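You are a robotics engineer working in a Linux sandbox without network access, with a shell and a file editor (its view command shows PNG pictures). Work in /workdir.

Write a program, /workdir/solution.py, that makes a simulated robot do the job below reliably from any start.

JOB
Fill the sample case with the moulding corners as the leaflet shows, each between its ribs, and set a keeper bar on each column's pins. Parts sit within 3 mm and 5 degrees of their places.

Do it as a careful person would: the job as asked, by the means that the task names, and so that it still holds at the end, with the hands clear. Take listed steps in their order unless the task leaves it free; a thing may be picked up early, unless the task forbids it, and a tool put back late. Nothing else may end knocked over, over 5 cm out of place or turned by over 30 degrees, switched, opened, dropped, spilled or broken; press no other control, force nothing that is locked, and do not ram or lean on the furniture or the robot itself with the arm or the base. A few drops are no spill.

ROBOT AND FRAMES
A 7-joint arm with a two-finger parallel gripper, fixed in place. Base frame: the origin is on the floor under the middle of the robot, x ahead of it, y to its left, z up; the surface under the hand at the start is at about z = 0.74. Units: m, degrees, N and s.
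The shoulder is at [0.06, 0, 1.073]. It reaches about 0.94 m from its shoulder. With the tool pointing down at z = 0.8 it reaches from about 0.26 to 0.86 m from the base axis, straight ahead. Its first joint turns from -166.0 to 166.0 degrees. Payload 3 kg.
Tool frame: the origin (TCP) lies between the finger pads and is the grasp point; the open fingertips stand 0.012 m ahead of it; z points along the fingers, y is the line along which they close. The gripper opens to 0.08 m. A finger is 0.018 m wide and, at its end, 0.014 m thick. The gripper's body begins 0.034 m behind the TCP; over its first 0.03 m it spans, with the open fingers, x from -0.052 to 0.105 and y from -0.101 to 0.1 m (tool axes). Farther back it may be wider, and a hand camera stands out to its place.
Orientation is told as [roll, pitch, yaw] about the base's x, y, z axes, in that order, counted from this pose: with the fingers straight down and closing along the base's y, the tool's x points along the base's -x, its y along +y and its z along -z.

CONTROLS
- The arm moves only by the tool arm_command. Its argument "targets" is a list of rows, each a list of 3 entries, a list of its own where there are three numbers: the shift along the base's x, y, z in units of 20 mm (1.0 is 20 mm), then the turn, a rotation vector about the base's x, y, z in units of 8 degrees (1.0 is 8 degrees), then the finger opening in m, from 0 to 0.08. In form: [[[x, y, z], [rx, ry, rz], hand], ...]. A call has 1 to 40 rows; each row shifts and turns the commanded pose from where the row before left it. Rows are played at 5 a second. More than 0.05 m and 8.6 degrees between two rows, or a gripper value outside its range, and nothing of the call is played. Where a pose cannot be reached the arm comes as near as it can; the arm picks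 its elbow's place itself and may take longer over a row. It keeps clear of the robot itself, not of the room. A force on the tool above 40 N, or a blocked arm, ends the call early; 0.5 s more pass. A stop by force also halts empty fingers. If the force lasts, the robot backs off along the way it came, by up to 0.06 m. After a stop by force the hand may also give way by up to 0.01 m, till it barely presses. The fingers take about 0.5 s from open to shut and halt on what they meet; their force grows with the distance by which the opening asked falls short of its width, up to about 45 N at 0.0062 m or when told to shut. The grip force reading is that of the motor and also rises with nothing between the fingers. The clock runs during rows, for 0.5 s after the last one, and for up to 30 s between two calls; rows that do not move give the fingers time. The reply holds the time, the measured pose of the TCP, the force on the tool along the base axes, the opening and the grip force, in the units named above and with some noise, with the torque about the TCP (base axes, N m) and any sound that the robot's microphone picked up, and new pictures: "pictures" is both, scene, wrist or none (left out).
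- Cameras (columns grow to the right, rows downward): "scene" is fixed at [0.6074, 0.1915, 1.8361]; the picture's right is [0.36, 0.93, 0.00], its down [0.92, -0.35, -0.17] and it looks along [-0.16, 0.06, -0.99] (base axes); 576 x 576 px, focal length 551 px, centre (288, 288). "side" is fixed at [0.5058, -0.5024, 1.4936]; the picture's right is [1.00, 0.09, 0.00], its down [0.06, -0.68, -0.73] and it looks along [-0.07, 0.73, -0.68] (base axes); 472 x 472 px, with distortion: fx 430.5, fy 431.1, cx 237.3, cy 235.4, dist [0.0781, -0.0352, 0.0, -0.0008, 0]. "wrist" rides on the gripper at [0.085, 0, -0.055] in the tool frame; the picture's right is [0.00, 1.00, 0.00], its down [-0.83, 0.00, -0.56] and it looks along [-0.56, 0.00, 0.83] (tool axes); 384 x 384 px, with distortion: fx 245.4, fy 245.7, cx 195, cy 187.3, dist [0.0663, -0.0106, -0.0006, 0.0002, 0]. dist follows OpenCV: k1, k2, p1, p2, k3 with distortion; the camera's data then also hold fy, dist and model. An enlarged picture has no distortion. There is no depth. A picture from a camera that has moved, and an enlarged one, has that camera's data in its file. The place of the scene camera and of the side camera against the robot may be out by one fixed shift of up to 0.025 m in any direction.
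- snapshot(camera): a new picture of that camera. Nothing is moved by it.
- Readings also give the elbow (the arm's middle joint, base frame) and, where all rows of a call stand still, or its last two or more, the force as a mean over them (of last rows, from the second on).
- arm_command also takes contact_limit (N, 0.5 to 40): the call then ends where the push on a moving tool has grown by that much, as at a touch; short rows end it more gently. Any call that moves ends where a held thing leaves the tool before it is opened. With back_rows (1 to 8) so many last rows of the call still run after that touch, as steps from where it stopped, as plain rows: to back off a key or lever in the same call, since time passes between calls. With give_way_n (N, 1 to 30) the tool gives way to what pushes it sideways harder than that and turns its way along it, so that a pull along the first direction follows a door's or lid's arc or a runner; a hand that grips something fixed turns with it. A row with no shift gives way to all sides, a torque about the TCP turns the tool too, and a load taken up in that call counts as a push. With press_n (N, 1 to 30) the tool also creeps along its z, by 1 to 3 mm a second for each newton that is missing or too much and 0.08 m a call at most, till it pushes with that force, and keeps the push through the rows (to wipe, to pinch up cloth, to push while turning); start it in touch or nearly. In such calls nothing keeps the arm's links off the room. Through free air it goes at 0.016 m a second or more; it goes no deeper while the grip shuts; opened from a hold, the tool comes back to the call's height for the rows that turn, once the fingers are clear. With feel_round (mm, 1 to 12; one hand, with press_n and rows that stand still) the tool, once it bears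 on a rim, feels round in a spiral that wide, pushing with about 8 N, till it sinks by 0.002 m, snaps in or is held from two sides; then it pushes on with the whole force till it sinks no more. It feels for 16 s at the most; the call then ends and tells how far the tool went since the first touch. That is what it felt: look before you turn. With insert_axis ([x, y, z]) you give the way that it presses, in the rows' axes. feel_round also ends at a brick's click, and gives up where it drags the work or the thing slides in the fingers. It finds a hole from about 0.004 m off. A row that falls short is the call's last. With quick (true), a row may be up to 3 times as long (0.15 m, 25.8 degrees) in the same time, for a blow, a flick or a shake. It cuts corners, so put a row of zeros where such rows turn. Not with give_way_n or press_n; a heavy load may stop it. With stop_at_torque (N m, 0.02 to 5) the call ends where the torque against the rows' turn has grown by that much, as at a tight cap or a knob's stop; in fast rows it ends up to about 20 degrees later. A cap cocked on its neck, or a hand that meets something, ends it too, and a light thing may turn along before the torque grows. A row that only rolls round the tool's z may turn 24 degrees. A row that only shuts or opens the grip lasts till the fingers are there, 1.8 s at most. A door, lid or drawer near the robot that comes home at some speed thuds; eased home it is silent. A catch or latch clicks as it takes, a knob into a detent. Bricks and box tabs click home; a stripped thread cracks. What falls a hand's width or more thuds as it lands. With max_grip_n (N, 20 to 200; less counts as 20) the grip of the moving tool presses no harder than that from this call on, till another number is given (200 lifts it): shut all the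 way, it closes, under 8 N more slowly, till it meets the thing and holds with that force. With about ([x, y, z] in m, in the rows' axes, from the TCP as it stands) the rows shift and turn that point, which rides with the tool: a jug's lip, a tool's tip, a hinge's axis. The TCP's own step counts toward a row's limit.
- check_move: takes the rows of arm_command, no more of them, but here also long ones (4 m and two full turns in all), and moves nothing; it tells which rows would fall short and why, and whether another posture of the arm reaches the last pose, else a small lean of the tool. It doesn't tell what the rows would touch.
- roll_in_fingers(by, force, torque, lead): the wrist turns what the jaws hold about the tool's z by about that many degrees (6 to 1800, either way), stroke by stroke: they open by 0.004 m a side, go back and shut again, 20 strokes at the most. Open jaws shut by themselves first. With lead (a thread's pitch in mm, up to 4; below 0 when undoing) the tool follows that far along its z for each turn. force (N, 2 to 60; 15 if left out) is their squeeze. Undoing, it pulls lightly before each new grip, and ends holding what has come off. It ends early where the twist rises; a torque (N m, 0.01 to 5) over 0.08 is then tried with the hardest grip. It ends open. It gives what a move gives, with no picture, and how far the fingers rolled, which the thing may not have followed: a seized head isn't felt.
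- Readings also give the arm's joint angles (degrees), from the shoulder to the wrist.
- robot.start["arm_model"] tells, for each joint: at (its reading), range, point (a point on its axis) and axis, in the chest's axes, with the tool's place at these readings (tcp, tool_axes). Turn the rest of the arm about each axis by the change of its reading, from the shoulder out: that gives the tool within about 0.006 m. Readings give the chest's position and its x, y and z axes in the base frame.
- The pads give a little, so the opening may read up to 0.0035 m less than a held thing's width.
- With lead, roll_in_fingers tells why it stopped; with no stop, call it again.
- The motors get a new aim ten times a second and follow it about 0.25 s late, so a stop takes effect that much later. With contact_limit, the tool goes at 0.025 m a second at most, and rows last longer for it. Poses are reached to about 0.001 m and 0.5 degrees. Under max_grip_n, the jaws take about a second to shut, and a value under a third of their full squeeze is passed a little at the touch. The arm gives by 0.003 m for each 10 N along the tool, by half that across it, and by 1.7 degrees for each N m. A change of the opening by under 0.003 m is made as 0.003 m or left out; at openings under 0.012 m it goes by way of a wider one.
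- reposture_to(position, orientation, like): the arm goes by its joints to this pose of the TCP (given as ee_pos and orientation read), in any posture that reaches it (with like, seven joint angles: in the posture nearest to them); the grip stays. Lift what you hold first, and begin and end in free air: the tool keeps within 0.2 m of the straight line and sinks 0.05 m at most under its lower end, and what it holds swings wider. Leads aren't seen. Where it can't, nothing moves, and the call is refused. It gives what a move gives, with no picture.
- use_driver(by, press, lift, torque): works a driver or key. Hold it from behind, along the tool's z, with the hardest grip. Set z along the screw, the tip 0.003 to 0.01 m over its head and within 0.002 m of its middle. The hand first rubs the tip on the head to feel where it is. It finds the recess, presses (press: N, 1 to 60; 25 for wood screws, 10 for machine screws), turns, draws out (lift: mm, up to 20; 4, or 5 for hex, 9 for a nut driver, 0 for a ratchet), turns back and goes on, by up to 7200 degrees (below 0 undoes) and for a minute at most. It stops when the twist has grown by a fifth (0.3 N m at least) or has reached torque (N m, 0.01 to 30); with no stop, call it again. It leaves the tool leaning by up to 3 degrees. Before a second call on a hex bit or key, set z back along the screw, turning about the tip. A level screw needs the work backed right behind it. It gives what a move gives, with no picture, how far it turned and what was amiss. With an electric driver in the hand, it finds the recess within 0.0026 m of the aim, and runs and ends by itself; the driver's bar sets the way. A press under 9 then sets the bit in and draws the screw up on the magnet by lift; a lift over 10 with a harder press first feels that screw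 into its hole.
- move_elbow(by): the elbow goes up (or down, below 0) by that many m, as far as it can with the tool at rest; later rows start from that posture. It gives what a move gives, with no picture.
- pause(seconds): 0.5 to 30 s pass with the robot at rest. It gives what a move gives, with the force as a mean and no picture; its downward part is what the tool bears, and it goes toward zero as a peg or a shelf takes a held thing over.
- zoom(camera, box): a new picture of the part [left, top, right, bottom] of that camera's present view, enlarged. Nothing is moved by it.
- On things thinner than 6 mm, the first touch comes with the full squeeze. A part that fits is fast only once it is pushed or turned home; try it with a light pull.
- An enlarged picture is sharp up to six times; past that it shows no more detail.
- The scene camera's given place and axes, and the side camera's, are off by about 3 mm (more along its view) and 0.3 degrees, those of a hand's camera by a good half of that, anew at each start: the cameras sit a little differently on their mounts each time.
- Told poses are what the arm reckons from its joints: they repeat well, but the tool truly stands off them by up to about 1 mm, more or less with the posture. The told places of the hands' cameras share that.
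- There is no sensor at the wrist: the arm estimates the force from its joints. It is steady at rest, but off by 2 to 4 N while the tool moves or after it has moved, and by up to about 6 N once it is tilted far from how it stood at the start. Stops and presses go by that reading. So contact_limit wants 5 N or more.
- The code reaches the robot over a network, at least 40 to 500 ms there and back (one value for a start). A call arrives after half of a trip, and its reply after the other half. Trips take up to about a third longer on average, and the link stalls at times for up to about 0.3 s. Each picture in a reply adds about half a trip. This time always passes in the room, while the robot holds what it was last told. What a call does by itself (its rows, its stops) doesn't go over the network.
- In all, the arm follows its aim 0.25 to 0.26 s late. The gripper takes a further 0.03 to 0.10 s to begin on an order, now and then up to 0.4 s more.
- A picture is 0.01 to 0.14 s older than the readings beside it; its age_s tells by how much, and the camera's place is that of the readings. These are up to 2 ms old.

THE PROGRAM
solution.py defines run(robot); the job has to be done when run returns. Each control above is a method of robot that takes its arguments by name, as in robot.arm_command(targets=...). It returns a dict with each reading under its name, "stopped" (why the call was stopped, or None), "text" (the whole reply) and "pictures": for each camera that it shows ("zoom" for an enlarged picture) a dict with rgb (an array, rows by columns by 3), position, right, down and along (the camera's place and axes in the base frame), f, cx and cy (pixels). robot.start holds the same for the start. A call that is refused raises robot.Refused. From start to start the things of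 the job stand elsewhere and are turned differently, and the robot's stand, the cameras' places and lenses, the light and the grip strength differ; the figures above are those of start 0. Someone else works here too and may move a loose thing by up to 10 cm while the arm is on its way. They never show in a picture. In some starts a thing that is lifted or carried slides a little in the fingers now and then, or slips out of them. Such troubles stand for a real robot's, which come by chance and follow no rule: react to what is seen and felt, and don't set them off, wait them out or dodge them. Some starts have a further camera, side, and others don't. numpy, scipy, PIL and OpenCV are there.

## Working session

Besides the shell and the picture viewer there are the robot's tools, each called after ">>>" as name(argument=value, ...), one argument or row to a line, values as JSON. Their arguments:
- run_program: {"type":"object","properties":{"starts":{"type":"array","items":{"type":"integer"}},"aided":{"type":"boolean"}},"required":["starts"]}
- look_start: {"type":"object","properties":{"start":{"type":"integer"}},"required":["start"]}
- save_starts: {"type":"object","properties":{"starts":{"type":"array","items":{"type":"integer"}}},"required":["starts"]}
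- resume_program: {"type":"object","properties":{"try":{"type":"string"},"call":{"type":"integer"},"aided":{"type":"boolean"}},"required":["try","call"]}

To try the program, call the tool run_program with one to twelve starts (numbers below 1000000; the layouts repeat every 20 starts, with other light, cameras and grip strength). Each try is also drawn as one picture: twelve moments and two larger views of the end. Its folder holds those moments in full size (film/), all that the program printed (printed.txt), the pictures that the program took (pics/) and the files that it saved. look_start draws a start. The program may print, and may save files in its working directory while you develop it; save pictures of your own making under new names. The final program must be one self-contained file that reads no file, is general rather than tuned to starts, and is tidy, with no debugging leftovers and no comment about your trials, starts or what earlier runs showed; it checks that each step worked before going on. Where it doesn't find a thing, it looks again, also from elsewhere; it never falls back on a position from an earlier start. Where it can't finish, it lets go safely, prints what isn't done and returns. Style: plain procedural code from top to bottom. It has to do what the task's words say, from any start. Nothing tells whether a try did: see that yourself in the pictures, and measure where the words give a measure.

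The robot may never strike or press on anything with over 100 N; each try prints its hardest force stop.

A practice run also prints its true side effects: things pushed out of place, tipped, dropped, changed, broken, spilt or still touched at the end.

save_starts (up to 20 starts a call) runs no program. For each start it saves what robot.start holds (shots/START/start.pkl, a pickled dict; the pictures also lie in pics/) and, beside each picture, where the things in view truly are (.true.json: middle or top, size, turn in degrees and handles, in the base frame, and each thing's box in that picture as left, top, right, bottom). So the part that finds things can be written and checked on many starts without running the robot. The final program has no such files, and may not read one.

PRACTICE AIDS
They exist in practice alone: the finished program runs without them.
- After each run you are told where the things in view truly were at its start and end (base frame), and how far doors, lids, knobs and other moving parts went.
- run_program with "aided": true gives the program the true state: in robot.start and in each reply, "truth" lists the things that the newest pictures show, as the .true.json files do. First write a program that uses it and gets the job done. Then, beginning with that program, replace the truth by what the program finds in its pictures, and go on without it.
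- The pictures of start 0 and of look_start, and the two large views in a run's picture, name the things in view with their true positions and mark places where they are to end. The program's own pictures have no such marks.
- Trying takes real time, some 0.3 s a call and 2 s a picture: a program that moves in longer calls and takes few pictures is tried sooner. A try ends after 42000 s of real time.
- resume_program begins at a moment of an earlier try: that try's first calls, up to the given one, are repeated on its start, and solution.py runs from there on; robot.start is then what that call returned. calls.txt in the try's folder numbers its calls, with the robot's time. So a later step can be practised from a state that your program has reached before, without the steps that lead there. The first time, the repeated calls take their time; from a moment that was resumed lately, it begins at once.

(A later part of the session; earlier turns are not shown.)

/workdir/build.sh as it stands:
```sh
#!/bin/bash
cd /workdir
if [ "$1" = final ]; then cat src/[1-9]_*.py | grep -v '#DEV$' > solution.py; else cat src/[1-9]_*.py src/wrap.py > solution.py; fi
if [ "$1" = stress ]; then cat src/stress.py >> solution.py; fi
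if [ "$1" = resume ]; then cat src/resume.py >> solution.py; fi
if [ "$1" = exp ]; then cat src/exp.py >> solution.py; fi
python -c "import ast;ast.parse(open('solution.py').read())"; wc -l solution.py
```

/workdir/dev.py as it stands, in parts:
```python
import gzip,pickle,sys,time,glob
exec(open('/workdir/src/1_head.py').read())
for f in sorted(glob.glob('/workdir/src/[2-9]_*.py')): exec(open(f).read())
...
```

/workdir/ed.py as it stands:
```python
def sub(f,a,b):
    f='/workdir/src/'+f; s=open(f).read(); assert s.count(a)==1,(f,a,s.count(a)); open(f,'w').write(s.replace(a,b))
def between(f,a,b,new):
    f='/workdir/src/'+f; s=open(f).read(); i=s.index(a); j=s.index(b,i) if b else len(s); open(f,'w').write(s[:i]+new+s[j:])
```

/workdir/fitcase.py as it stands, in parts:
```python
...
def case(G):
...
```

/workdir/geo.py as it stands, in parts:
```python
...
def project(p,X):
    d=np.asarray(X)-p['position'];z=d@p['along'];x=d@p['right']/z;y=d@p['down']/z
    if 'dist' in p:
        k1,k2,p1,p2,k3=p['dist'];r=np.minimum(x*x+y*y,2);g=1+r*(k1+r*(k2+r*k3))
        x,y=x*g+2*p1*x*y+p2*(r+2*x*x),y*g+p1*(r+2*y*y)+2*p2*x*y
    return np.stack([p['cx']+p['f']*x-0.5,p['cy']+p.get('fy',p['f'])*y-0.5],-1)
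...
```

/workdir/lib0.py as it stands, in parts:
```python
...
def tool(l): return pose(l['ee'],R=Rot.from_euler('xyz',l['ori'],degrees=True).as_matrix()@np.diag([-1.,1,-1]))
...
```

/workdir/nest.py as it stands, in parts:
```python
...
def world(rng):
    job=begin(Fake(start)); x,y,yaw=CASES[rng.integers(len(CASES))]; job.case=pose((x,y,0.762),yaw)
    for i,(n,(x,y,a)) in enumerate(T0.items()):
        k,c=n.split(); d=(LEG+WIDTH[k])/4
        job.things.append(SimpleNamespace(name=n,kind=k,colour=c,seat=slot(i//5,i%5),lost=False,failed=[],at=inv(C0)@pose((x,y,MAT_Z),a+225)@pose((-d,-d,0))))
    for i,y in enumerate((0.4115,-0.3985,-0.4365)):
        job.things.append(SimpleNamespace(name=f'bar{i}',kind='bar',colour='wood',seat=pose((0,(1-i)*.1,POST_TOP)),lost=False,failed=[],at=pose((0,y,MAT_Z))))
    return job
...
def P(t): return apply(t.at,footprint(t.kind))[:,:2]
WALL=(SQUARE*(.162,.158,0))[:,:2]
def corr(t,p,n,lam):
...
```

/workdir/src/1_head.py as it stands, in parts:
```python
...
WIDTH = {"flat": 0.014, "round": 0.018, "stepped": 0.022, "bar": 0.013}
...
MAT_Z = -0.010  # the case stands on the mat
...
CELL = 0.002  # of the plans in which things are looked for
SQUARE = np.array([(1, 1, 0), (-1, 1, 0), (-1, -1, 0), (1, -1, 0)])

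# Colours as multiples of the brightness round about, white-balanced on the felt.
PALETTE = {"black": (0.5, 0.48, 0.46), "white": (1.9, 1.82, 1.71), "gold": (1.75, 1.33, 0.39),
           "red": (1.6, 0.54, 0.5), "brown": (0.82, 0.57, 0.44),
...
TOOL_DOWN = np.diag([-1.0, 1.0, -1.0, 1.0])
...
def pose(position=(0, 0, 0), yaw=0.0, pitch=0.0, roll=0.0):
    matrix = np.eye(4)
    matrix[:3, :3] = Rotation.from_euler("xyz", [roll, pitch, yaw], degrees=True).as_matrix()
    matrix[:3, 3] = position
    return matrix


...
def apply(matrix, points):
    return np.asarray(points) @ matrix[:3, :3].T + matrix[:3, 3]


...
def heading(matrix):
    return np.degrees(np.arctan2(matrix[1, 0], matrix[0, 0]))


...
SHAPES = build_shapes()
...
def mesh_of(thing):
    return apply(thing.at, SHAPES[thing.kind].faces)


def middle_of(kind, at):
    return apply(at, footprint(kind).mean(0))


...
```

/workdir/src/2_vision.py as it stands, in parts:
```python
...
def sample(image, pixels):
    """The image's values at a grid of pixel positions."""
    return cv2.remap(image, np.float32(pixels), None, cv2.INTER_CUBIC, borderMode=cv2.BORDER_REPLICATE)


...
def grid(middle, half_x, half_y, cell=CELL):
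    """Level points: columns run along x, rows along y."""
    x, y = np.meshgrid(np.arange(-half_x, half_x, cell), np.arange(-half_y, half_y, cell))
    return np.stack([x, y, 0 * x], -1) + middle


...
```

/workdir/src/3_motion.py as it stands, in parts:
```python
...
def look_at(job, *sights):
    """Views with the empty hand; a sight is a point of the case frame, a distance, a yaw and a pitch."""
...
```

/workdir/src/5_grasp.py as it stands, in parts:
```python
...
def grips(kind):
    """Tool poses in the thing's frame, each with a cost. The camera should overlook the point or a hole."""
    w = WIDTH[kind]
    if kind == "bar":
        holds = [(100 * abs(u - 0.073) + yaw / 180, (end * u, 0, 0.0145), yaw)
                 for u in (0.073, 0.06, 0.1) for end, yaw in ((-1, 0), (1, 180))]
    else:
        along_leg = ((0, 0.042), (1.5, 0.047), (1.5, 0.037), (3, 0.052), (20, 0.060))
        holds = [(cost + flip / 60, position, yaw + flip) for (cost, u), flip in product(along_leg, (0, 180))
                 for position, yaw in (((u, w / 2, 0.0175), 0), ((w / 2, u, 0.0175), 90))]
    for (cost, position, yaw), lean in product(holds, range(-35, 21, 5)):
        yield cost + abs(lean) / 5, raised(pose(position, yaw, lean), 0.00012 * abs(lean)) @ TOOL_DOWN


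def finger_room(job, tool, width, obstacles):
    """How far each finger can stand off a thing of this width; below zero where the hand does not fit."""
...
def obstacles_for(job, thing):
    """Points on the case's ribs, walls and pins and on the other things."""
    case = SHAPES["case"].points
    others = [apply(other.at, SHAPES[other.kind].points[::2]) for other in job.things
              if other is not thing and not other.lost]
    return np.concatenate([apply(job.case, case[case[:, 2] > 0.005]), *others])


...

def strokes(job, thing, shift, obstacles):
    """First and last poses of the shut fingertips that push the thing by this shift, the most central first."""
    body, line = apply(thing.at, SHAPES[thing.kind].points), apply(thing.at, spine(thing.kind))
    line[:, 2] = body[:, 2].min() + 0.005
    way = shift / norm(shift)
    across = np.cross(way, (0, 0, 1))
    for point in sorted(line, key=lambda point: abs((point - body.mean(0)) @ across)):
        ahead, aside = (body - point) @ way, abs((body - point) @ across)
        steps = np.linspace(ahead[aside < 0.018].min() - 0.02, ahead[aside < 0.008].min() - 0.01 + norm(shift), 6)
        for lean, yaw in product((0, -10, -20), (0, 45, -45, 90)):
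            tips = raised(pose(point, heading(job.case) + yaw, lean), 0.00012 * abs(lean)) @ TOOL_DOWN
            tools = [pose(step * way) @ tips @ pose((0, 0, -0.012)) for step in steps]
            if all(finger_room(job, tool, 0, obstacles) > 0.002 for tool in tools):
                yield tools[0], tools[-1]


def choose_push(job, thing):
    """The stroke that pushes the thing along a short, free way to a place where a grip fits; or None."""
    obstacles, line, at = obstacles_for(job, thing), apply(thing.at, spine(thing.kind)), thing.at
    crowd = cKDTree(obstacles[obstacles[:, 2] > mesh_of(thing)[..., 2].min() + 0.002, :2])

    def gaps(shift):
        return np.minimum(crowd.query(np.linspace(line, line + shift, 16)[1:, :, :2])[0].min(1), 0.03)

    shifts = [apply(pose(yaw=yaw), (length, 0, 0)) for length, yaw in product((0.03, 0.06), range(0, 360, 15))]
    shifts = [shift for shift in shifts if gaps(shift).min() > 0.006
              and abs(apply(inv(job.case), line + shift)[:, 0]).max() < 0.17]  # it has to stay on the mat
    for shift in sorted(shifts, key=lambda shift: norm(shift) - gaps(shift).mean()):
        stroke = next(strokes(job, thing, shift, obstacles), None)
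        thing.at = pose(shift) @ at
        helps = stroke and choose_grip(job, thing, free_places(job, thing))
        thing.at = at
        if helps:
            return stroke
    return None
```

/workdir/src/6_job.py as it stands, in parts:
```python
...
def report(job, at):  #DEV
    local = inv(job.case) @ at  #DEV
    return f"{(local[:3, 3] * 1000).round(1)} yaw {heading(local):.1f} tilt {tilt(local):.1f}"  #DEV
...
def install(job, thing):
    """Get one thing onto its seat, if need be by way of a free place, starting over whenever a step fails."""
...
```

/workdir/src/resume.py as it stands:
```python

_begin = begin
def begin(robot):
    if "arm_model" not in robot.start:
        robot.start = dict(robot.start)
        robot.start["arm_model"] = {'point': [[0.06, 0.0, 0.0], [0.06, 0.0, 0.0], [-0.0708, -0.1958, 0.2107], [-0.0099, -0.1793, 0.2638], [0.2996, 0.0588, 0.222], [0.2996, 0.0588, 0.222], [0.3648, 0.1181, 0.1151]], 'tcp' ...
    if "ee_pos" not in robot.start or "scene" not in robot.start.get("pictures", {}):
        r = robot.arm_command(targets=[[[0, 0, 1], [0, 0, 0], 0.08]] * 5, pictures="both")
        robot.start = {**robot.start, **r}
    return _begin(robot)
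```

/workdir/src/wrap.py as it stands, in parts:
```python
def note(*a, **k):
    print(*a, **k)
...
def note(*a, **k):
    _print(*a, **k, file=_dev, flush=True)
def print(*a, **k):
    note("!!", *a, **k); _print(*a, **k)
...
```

View /workdir/v/a.png

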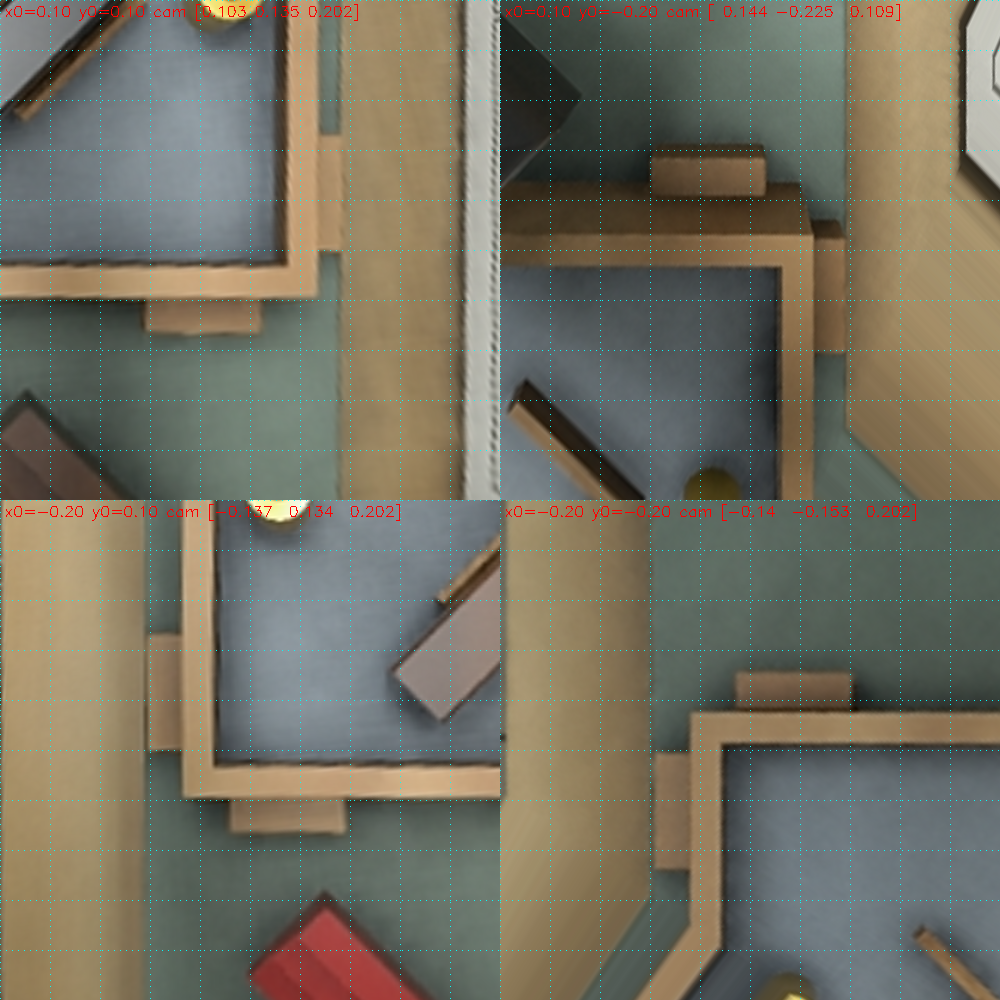

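```bash
cd /workdir && python - <<'EOF'
from ed import *
sub('1_head.py','''SQUARE = np.array([(1, 1, 0), (-1, 1, 0), (-1, -1, 0), (1, -1, 0)])
''','''SQUARE = np.array([(1, 1, 0), (-1, 1, 0), (-1, -1, 0), (1, -1, 0)])
STOPS = np.concatenate([SQUARE * (x, y, 0) + (0, 0, -0.002) for d in np.linspace(0.008, 0.032, 7)
                        for x, y in ((0.162 - d, 0.167), (0.171, 0.158 - d))])  # blocks that hold the case
''')
sub('5_grasp.py','''"""Points on the case's ribs, walls and pins and on the other things."""''','''"""Points on the case's ribs, walls, pins and stops and on the other things."""''')
sub('5_grasp.py','apply(job.case, case[case[:, 2] > 0.005])','apply(job.case, np.r_[case[case[:, 2] > 0.005], STOPS])')
sub('5_grasp.py','''        holds = [(100 * abs(u - 0.073) + yaw / 180, (end * u, 0, 0.0145), yaw)
                 for u in (0.073, 0.06, 0.1) for end, yaw in ((-1, 0), (1, 180))]
''','''        along_bar = ((0, 0.073), (1.3, 0.06), (2.7, 0.1), (20, 0.147))
        holds = [(cost + yaw / 180, (end * u, 0, 0.0145), yaw)
                 for cost, u in along_bar for end, yaw in ((-1, 0), (1, 180))]
''')
between('5_grasp.py','def strokes','def choose_push','''def strokes(job, thing, shift, obstacles):
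    """First and last poses of the shut fingertips that push the thing by this shift, the most central first."""
    frame = pose(middle_of(thing.kind, thing.at), np.degrees(np.arctan2(shift[1], shift[0])))
    x, y, z = apply(inv(frame) @ thing.at, SHAPES[thing.kind].points).T
    for offset in sorted(np.linspace(y.min() - 0.003, y.max() + 0.003, 15), key=abs):
        first, last = x[abs(y - offset) < 0.018].min() - 0.02, x[abs(y - offset) < 0.008].min() - 0.009 + norm(shift)
        points = apply(frame, [(step, offset, z.min() + 0.005) for step in np.linspace(first, last, 6)])
        for lean, yaw in product((0, -10, -20), (0, 45, -45, 90)):
            hand = pose((0, 0, 0.00012 * abs(lean)), heading(job.case) + yaw, lean) @ TOOL_DOWN @ pose((0, 0, -0.012))
            if all(finger_room(job, pose(point) @ hand, 0, obstacles) > 0.002 for point in points):
                yield pose(points[0]) @ hand, pose(points[-1]) @ hand


''')
EOF
cat > barwall.py <<'EOF'
import sys; __name__='m'
exec(open('nest.py').read())
_push=push
def push(job,t,a,b):
    r0=report(job,t.at); _push(job,t,a,b); print('  push',r0,'->',report(job,t.at),'way',(inv(job.case)[:3,:3]@(b-a)[:3,3]).round(3),'tool',report(job,a@TOOL_DOWN))
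for seed,(y,z) in enumerate(((-.174,MAT_Z),(-.178,MAT_Z),(.174,MAT_Z),(.18,MAT_Z),(.165,-.004),(-.165,-.004),(-.176,MAT_Z),(.176,MAT_Z))):
    job=world(np.random.default_rng(seed))
    for t in job.things: t.at=job.case@t.seat
    t=job.things[17 if y<0 else 15]; t.at=job.case@pose((0,y,z)); t0=time.time(); print(job.case[:2,3],y,z)
    try: install(job,t); print('  ok',round(time.time()-t0))
    except Unfinished: print('  FAIL',round(time.time()-t0))
job=world(np.random.default_rng(0))
for t in job.things[:16]: t.at=job.case@t.seat
job.things[16].at=job.case@pose((0,-.4,MAT_Z)); job.things[17].at=job.case@pose((0,-.4135,MAT_Z)); print('flush bars'); install(job,job.things[16]); print('ok')
EOF
export OMP_NUM_THREADS=1 OPENBLAS_NUM_THREADS=1; (timeout 500 python barwall.py > v/n2.txt 2>&1 & timeout 500 python nest.py 0 100 "[37, 41, 45, 47, 61, 66, 69, 74, 87, 88,103, 132, 138, 152, 158, 166, 186]" > v/n1.txt 2>&1; wait); cat v/n1.txt v/n2.txt
```

```text
bad 8 [45, 47, 66, 69, 74, 138, 158, 186] extra 7
[ 0.637 -0.05 ] -0.174 -0.01
  push [   0. -174.  -10.] yaw 0.0 tilt 0.0 -> [  13.5 -190.3  -10. ] yaw 10.0 tilt 0.0 way [ 0.033 -0.033  0.   ] tool [-174.8 -162.     7. ] yaw 45.0 tilt 0.0
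  ok 1
[0.415 0.345] -0.178 -0.01
  push [   0. -178.  -10.] yaw -0.0 tilt 0.0 -> [  11.9 -192.7  -10. ] yaw 10.7 tilt 0.0 way [ 0.033 -0.033  0.   ] tool [-174.8 -166.     7. ] yaw 45.0 tilt 0.0
  ok 1
[ 0.637 -0.05 ] 0.174 -0.01
  push [  0. 174. -10.] yaw 0.0 tilt 0.0 -> [ 13.4 190.3 -10. ] yaw -10.0 tilt 0.0 way [0.033 0.033 0.   ] tool [-174.8  162.     7. ] yaw -45.0 tilt 0.0
  ok 1
[ 0.637 -0.05 ] 0.18 -0.01
  push [  0. 180. -10.] yaw 0.0 tilt 0.0 -> [ 11.4 193.3 -10. ] yaw -11.0 tilt 0.0 way [0.033 0.033 0.   ] tool [-174.8  168.     7. ] yaw -45.0 tilt 0.0
  ok 1
[0.437 0.   ] 0.165 -0.004
  FAIL 15
[0.379 0.38 ] -0.165 -0.004
  FAIL 19
[0.415 0.345] -0.176 -0.01
  push [   0. -176.  -10.] yaw -0.0 tilt 0.0 -> [  12.  -191.3  -10. ] yaw 10.2 tilt 0.0 way [ 0.033 -0.033  0.   ] tool [-174.8 -164.     7. ] yaw 45.0 tilt 0.0
  ok 1
[ 0.587 -0.05 ] 0.176 -0.01
  push [  0. 176. -10.] yaw 0.0 tilt 0.0 -> [ 12.  191.2 -10. ] yaw -10.2 tilt 0.0 way [0.033 0.033 0.   ] tool [-174.8  164.     7. ] yaw -45.0 tilt 0.0
  ok 1
flush bars
  push [   0. -400.  -10.] yaw 0.0 tilt 0.0 -> [   1.4 -388.   -10. ] yaw -8.8 tilt 0.0 way [0.    0.041 0.   ] tool [-159.1 -426.5    8.7] yaw 0.0 tilt 20.0
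ok
```

```bash
cd /workdir && python - <<'EOF'
from ed import *
sub('5_grasp.py','mesh_of(thing)[..., 2].min() + 0.002, :2]','mesh_of(thing)[..., 2].min() + 0.004, :2]')
s=open('nest.py').read()
s=s.replace("WALL=(SQUARE*(.162,.158,0))[:,:2]","""_q=np.array([(.162,.126),(.171,.126),(.171,.15),(.162,.15),(.162,.158),(.154,.158),(.154,.167),(.13,.167),(.13,.158)])
WALL=np.concatenate([_q,(_q*(-1,1))[::-1],-_q,(_q*(1,-1))[::-1]])""")
open('nest.py','w').write(s)
EOF
rm v/nest*.pkl; export OMP_NUM_THREADS=1 OPENBLAS_NUM_THREADS=1; timeout 100 python barwall.py | grep -A2 "0.165"; (timeout 1500 python nest.py 0 100 > v/n1.txt 2>&1 &  timeout 1500 python nest.py 100 200 > v/n2.txt 2>&1; wait); cat v/n1.txt v/n2.txt
```

```text
[0.437 0.   ] 0.165 -0.004
  FAIL 14
[0.379 0.38 ] -0.165 -0.004
  FAIL 19
[0.415 0.345] -0.176 -0.01
bad 0 [] extra 15
bad 2 [123, 191] extra 8
```

```bash
cd /workdir && python - <<'EOF'
from ed import *
sub('5_grasp.py','np.linspace(y.min() - 0.003, y.max() + 0.003, 15)','np.linspace(y.min() - 0.005, y.max() + 0.005, 15)')
EOF
export OMP_NUM_THREADS=1 OPENBLAS_NUM_THREADS=1; timeout 200 python barwall.py; sed -n 776,784p runs/027_start37/calls.txt; cat >> src/resume.py <<'EOF'
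_fr = finger_room
def finger_room(job, tool, width, obstacles):
    return _fr(job, tool, width, obstacles) - 0.004 * (width == WIDTH["bar"] and tool[2, 3] < job.case[2, 3] + 0.015)
def install_all(job, things):
    for t in job.things[:17]: t.at, t.lost = job.case @ t.seat, False
    install(job, job.things[17])
EOF
./build.sh resume
```

```text
[ 0.637 -0.05 ] -0.174 -0.01
  push [   0. -174.  -10.] yaw 0.0 tilt 0.0 -> [   4.5 -194.7  -10. ] yaw 8.9 tilt 0.0 way [ 0.034 -0.034  0.   ] tool [-176.2 -163.4    7. ] yaw 45.0 tilt 0.0
  ok 1
[0.415 0.345] -0.178 -0.01
  push [   0. -178.  -10.] yaw -0.0 tilt 0.0 -> [   4.8 -196.6  -10. ] yaw 9.6 tilt 0.0 way [ 0.024 -0.041  0.   ] tool [-174.9 -162.8    8.7] yaw 45.0 tilt 20.0
  ok 1
[ 0.637 -0.05 ] 0.174 -0.01
  push [  0. 174. -10.] yaw 0.0 tilt 0.0 -> [  4.6 195.6 -10. ] yaw -9.2 tilt 0.0 way [0.034 0.034 0.   ] tool [-176.2  163.4    7. ] yaw -45.0 tilt 0.0
  ok 1
[ 0.637 -0.05 ] 0.18 -0.01
  push [  0. 180. -10.] yaw 0.0 tilt 0.0 -> [  4.9 197.1 -10. ] yaw -9.7 tilt 0.0 way [0.024 0.041 0.   ] tool [-173.4  163.4    8. ] yaw -45.0 tilt 10.0
  ok 1
[0.437 0.   ] 0.165 -0.004
  push [  0. 165.  -4.] yaw 0.0 tilt 0.0 -> [  1.7 162.3  -4. ] yaw -0.8 tilt 0.0 way [-0.041  0.     0.   ] tool [172.  176.5  13. ] yaw 0.0 tilt 0.0
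  FAIL 4
[0.379 0.38 ] -0.165 -0.004
  push [  -0. -165.   -4.] yaw -0.0 tilt 0.0 -> [   1.7 -162.3   -4. ] yaw 0.8 tilt 0.0 way [-0.041  0.     0.   ] tool [ 172.  -176.5   13. ] yaw -0.0 tilt 0.0
  FAIL 5
[0.415 0.345] -0.176 -0.01
  push [   0. -176.  -10.] yaw -0.0 tilt 0.0 -> [   4.7 -196.   -10. ] yaw 9.3 tilt 0.0 way [ 0.034 -0.034  0.   ] tool [-176.2 -165.4    7. ] yaw 45.0 tilt 0.0
  ok 1
[ 0.587 -0.05 ] 0.176 -0.01
  push [  0. 176. -10.] yaw 0.0 tilt 0.0 -> [  4.9 196.9 -10. ] yaw -9.6 tilt 0.0 way [0.034 0.034 0.   ] tool [-176.2  165.4    7. ] yaw -45.0 tilt 0.0
  ok 1
flush bars
  push [   0. -400.  -10.] yaw 0.0 tilt 0.0 -> [   1.4 -388.1  -10. ] yaw -8.7 tilt 0.0 way [0.    0.041 0.   ] tool [-161.1 -426.5    8.7] yaw 0.0 tilt 20.0
ok
776 1683.9 s arm_command
777 1685.5 s arm_command
778 1686.7 s arm_command
779 1688.7 s arm_command
780 1688.8 s snapshot
781 1691.7 s arm_command
782 1691.8 s snapshot
783 1693.7 s arm_command
784 1693.8 s snapshot
1235 solution.py
```

>>> resume_program(
  try="027_start37",
  call=780,
  aided=true,
)

```text
start 37: the program ran to its end; ended at 1708 s after 10 calls; force stops 0; side effects: none; picture: runs/028_start37/film.png
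truly, at the start (base frame, m): flat black corner sample middle [0.6, 0.173, 0.76], turned -90.0 degrees; flat white corner sample middle [0.518, -0.273, 0.76], turned 90.0 degrees; flat gold corner sample middle [0.68, 0.173, 0.76], turned -90.0 degrees; flat red corner sample middle [0.6, -0.273, 0.76], turned -90.0 degrees; flat brown corner sample middle [0.76, 0.278, 0.76], turned -90.0 degrees; keeper bar middle [0.637, 0.362, 0.757], turned -90.0 degrees; round red corner sample middle [0.679, -0.378, 0.76], turned 90.0 degrees; round brown corner sample middle [0.519, 0.173, 0.76], turned -90.0 degrees; round black corner sample middle [0.759, -0.273, 0.76], turned -90.0 degrees; round gold corner sample middle [0.599, 0.278, 0.76], turned -90.0 degrees; round white corner sample middle [0.519, -0.378, 0.76], turned 90.0 degrees; keeper bar middle [0.637, -0.448, 0.757], turned -90.0 degrees; stepped white corner sample middle [0.677, 0.278, 0.76], turned -90.0 degrees; stepped gold corner sample middle [0.597, -0.378, 0.76], turned -90.0 degrees; stepped brown corner sample middle [0.757, 0.173, 0.76], turned -90.0 degrees; stepped black corner sample middle [0.521, 0.278, 0.76], turned 90.0 degrees
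truly, at the end (base frame, m): flat black corner sample middle [0.734, 0.05, 0.77], turned -90.0 degrees; flat white corner sample middle [0.686, 0.049, 0.77], turned -90.0 degrees; flat gold corner sample middle [0.638, 0.049, 0.77], turned -90.0 degrees; flat red corner sample middle [0.59, 0.049, 0.77], turned -90.0 degrees; flat brown corner sample middle [0.541, 0.049, 0.77], turned -90.0 degrees; keeper bar middle [0.637, 0.05, 0.785], turned -90.0 degrees; round red corner sample middle [0.732, -0.05, 0.77], turned -91.0 degrees; round brown corner sample middle [0.684, -0.05, 0.77], turned -91.0 degrees; round black corner sample middle [0.637, -0.05, 0.77], turned -89.0 degrees; round gold corner sample middle [0.589, -0.05, 0.77], turned -90.0 degrees; round white corner sample middle [0.54, -0.05, 0.77], turned -90.0 degrees; keeper bar middle [0.637, -0.05, 0.785], turned -90.0 degrees; stepped white corner sample middle [0.731, -0.15, 0.77], turned -90.0 degrees; stepped gold corner sample middle [0.683, -0.15, 0.77], turned -90.0 degrees; stepped brown corner sample middle [0.636, -0.15, 0.77], turned -90.0 degrees; stepped black corner sample middle [0.588, -0.15, 0.77], turned -90.0 degrees
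Stopped: the sample case is nowhere to be seen. Not in place: everything.
```

```bash
cd /workdir && cut -c1-220 runs/028_start37/dev.txt | head -50
```

```text
!! Stopped: the sample case is nowhere to be seen. Not in place: everything.
```

```bash
cd /workdir && cat >> src/resume.py <<'EOF'
def locate_case(job):
    job.case = pose((0.6371, -0.0494, 0.7626), 0.12)
    return look_at(job, ((0.02, 0, 0), 0.30, 0, 20))[0]
_cal = calibrate
def calibrate(job, overview):
    with suppress(Unfinished): _cal(job, overview)
    note(job.mount[:3, 3], job.case[:3, 3], job.balance)
    felt = np.median(sample(overview.rgb, project(overview, apply(job.case, grid((0.135, 0, 0), 0.01, 0.14)))), (0, 1))
    job.balance = felt / felt.mean()
_survey = survey
def survey(job, turn):
    for t in job.things[:17]: t.at, t.lost = job.case @ t.seat, False
    _survey(job, turn)
EOF
./build.sh resume
```

```text
1248 solution.py
```

>>> resume_program(
  try="027_start37",
  call=780,
  aided=true,
)

```text
start 37: the program crashed; ended at 1724 s after 26 calls; force stops 0; side effects: none; picture: runs/029_start37/film.png
truly, at the start (base frame, m): flat black corner sample middle [0.6, 0.173, 0.76], turned -90.0 degrees; flat white corner sample middle [0.518, -0.273, 0.76], turned 90.0 degrees; flat gold corner sample middle [0.68, 0.173, 0.76], turned -90.0 degrees; flat red corner sample middle [0.6, -0.273, 0.76], turned -90.0 degrees; flat brown corner sample middle [0.76, 0.278, 0.76], turned -90.0 degrees; keeper bar middle [0.637, 0.362, 0.757], turned -90.0 degrees; round red corner sample middle [0.679, -0.378, 0.76], turned 90.0 degrees; round brown corner sample middle [0.519, 0.173, 0.76], turned -90.0 degrees; round black corner sample middle [0.759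, -0.273, 0.76], turned -90.0 degrees; round gold corner sample middle [0.599, 0.278, 0.76], turned -90.0 degrees; round white corner sample middle [0.519, -0.378, 0.76], turned 90.0 degrees; keeper bar middle [0.637, -0.448, 0.757], turned -90.0 degrees; stepped white corner sample middle [0.677, 0.278, 0.76], turned -90.0 degrees; stepped gold corner sample middle [0.597, -0.378, 0.76], turned -90.0 degrees; stepped brown corner sample middle [0.757, 0.173, 0.76], turned -90.0 degrees; stepped black corner sample middle [0.521, 0.278, 0.76], turned 90.0 degrees
truly, at the end (base frame, m): flat black corner sample middle [0.734, 0.05, 0.77], turned -90.0 degrees; flat white corner sample middle [0.686, 0.049, 0.77], turned -90.0 degrees; flat gold corner sample middle [0.638, 0.049, 0.77], turned -90.0 degrees; flat red corner sample middle [0.59, 0.049, 0.77], turned -90.0 degrees; flat brown corner sample middle [0.541, 0.049, 0.77], turned -90.0 degrees; keeper bar middle [0.637, 0.05, 0.785], turned -90.0 degrees; round red corner sample middle [0.732, -0.05, 0.77], turned -91.0 degrees; round brown corner sample middle [0.684, -0.05, 0.77], turned -91.0 degrees; round black corner sample middle [0.637, -0.05, 0.77], turned -89.0 degrees; round gold corner sample middle [0.589, -0.05, 0.77], turned -90.0 degrees; round white corner sample middle [0.54, -0.05, 0.77], turned -90.0 degrees; keeper bar middle [0.637, -0.05, 0.785], turned -90.0 degrees; stepped white corner sample middle [0.731, -0.15, 0.77], turned -90.0 degrees; stepped gold corner sample middle [0.683, -0.15, 0.77], turned -90.0 degrees; stepped brown corner sample middle [0.636, -0.15, 0.77], turned -90.0 degrees; stepped black corner sample middle [0.588, -0.15, 0.77], turned -90.0 degrees
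Traceback (most recent call last):
  File "solution.py", line 1217, in run
    try: _run(tap)
         ~~~~^^^^^
  File "solution.py", line 1177, in run
    note("survey", [round(float(t.match), 2) if not t.lost else None for t in job.things])  #DEV
                                ^^^^^^^
AttributeError: 'types.SimpleNamespace' object has no attribute 'match'
```

```bash
cd /workdir && cut -c1-220 runs/029_start37/dev.txt | head -40
```

```text
calibrated [0.29 0.11 0.19 0.26 0.16] [-0.0003 -0.0001 -0.0001] [ 0.6369 -0.0491  0.7614] 0.07
[-0.00031657 -0.00006587 -0.00013686] [ 0.63685389 -0.04911605  0.76136658] [1.0696234 1.0102253 0.9201514]
leaflet 0.67 True
```

```bash
cd /workdir && cat build.sh && ls src && cat src/resume.py && ls runs | tail -8
```

```text
#!/bin/bash
cd /workdir
if [ "$1" = final ]; then cat src/[1-9]_*.py | grep -v '#DEV$' > solution.py; else cat src/[1-9]_*.py src/wrap.py > solution.py; fi
if [ "$1" = stress ]; then cat src/stress.py >> solution.py; fi
if [ "$1" = resume ]; then cat src/resume.py >> solution.py; fi
if [ "$1" = exp ]; then cat src/exp.py >> solution.py; fi
python -c "import ast;ast.parse(open('solution.py').read())"; wc -l solution.py
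1_head.py
2_vision.py
3_motion.py
4_finding.py
5_grasp.py
6_job.py
collect.py
exp.py
resume.py
stress.py
wrap.py

_begin = begin
def begin(robot):
    if "arm_model" not in robot.start:
        robot.start = dict(robot.start)
        robot.start["arm_model"] = {'point': [[0.06, 0.0, 0.0], [0.06, 0.0, 0.0], [-0.0708, -0.1958, 0.2107], [-0.0099, -0.1793, 0.2638], [0.2996, 0.0588, 0.222], [0.2996, 0.0588, 0.222], [0.3648, 0.1181, 0.1151]], 'tcp': [0.3648, 0.1182, 0.0151], 'tool_axes': [[-1.0, -0.0015, -0.0003], [-0.0015, 1.0, 0.0011], [0.0003, 0.0011, -1.0]]}
    if "ee_pos" not in robot.start or "scene" not in robot.start.get("pictures", {}):
        r = robot.arm_command(targets=[[[0, 0, 1], [0, 0, 0], 0.08]] * 5, pictures="both")
        robot.start = {**robot.start, **r}
    return _begin(robot)
_fr = finger_room
def finger_room(job, tool, width, obstacles):
    return _fr(job, tool, width, obstacles) - 0.004 * (width == WIDTH["bar"] and tool[2, 3] < job.case[2, 3] + 0.015)
def install_all(job, things):
    for t in job.things[:17]: t.at, t.lost = job.case @ t.seat, False
    install(job, job.things[17])
def locate_case(job):
    job.case = pose((0.6371, -0.0494, 0.7626), 0.12)
    return look_at(job, ((0.02, 0, 0), 0.30, 0, 20))[0]
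_cal = calibrate
def calibrate(job, overview):
    with suppress(Unfinished): _cal(job, overview)
    note(job.mount[:3, 3], job.case[:3, 3], job.balance)
    felt = np.median(sample(overview.rgb, project(overview, apply(job.case, grid((0.135, 0, 0), 0.01, 0.14)))), (0, 1))
    job.balance = felt / felt.mean()
_survey = survey
def survey(job, turn):
    for t in job.things[:17]: t.at, t.lost = job.case @ t.seat, False
    _survey(job, turn)
023_start210
024_start202
025_start13
026_start2
027_start22
027_start37
028_start37
029_start37
```

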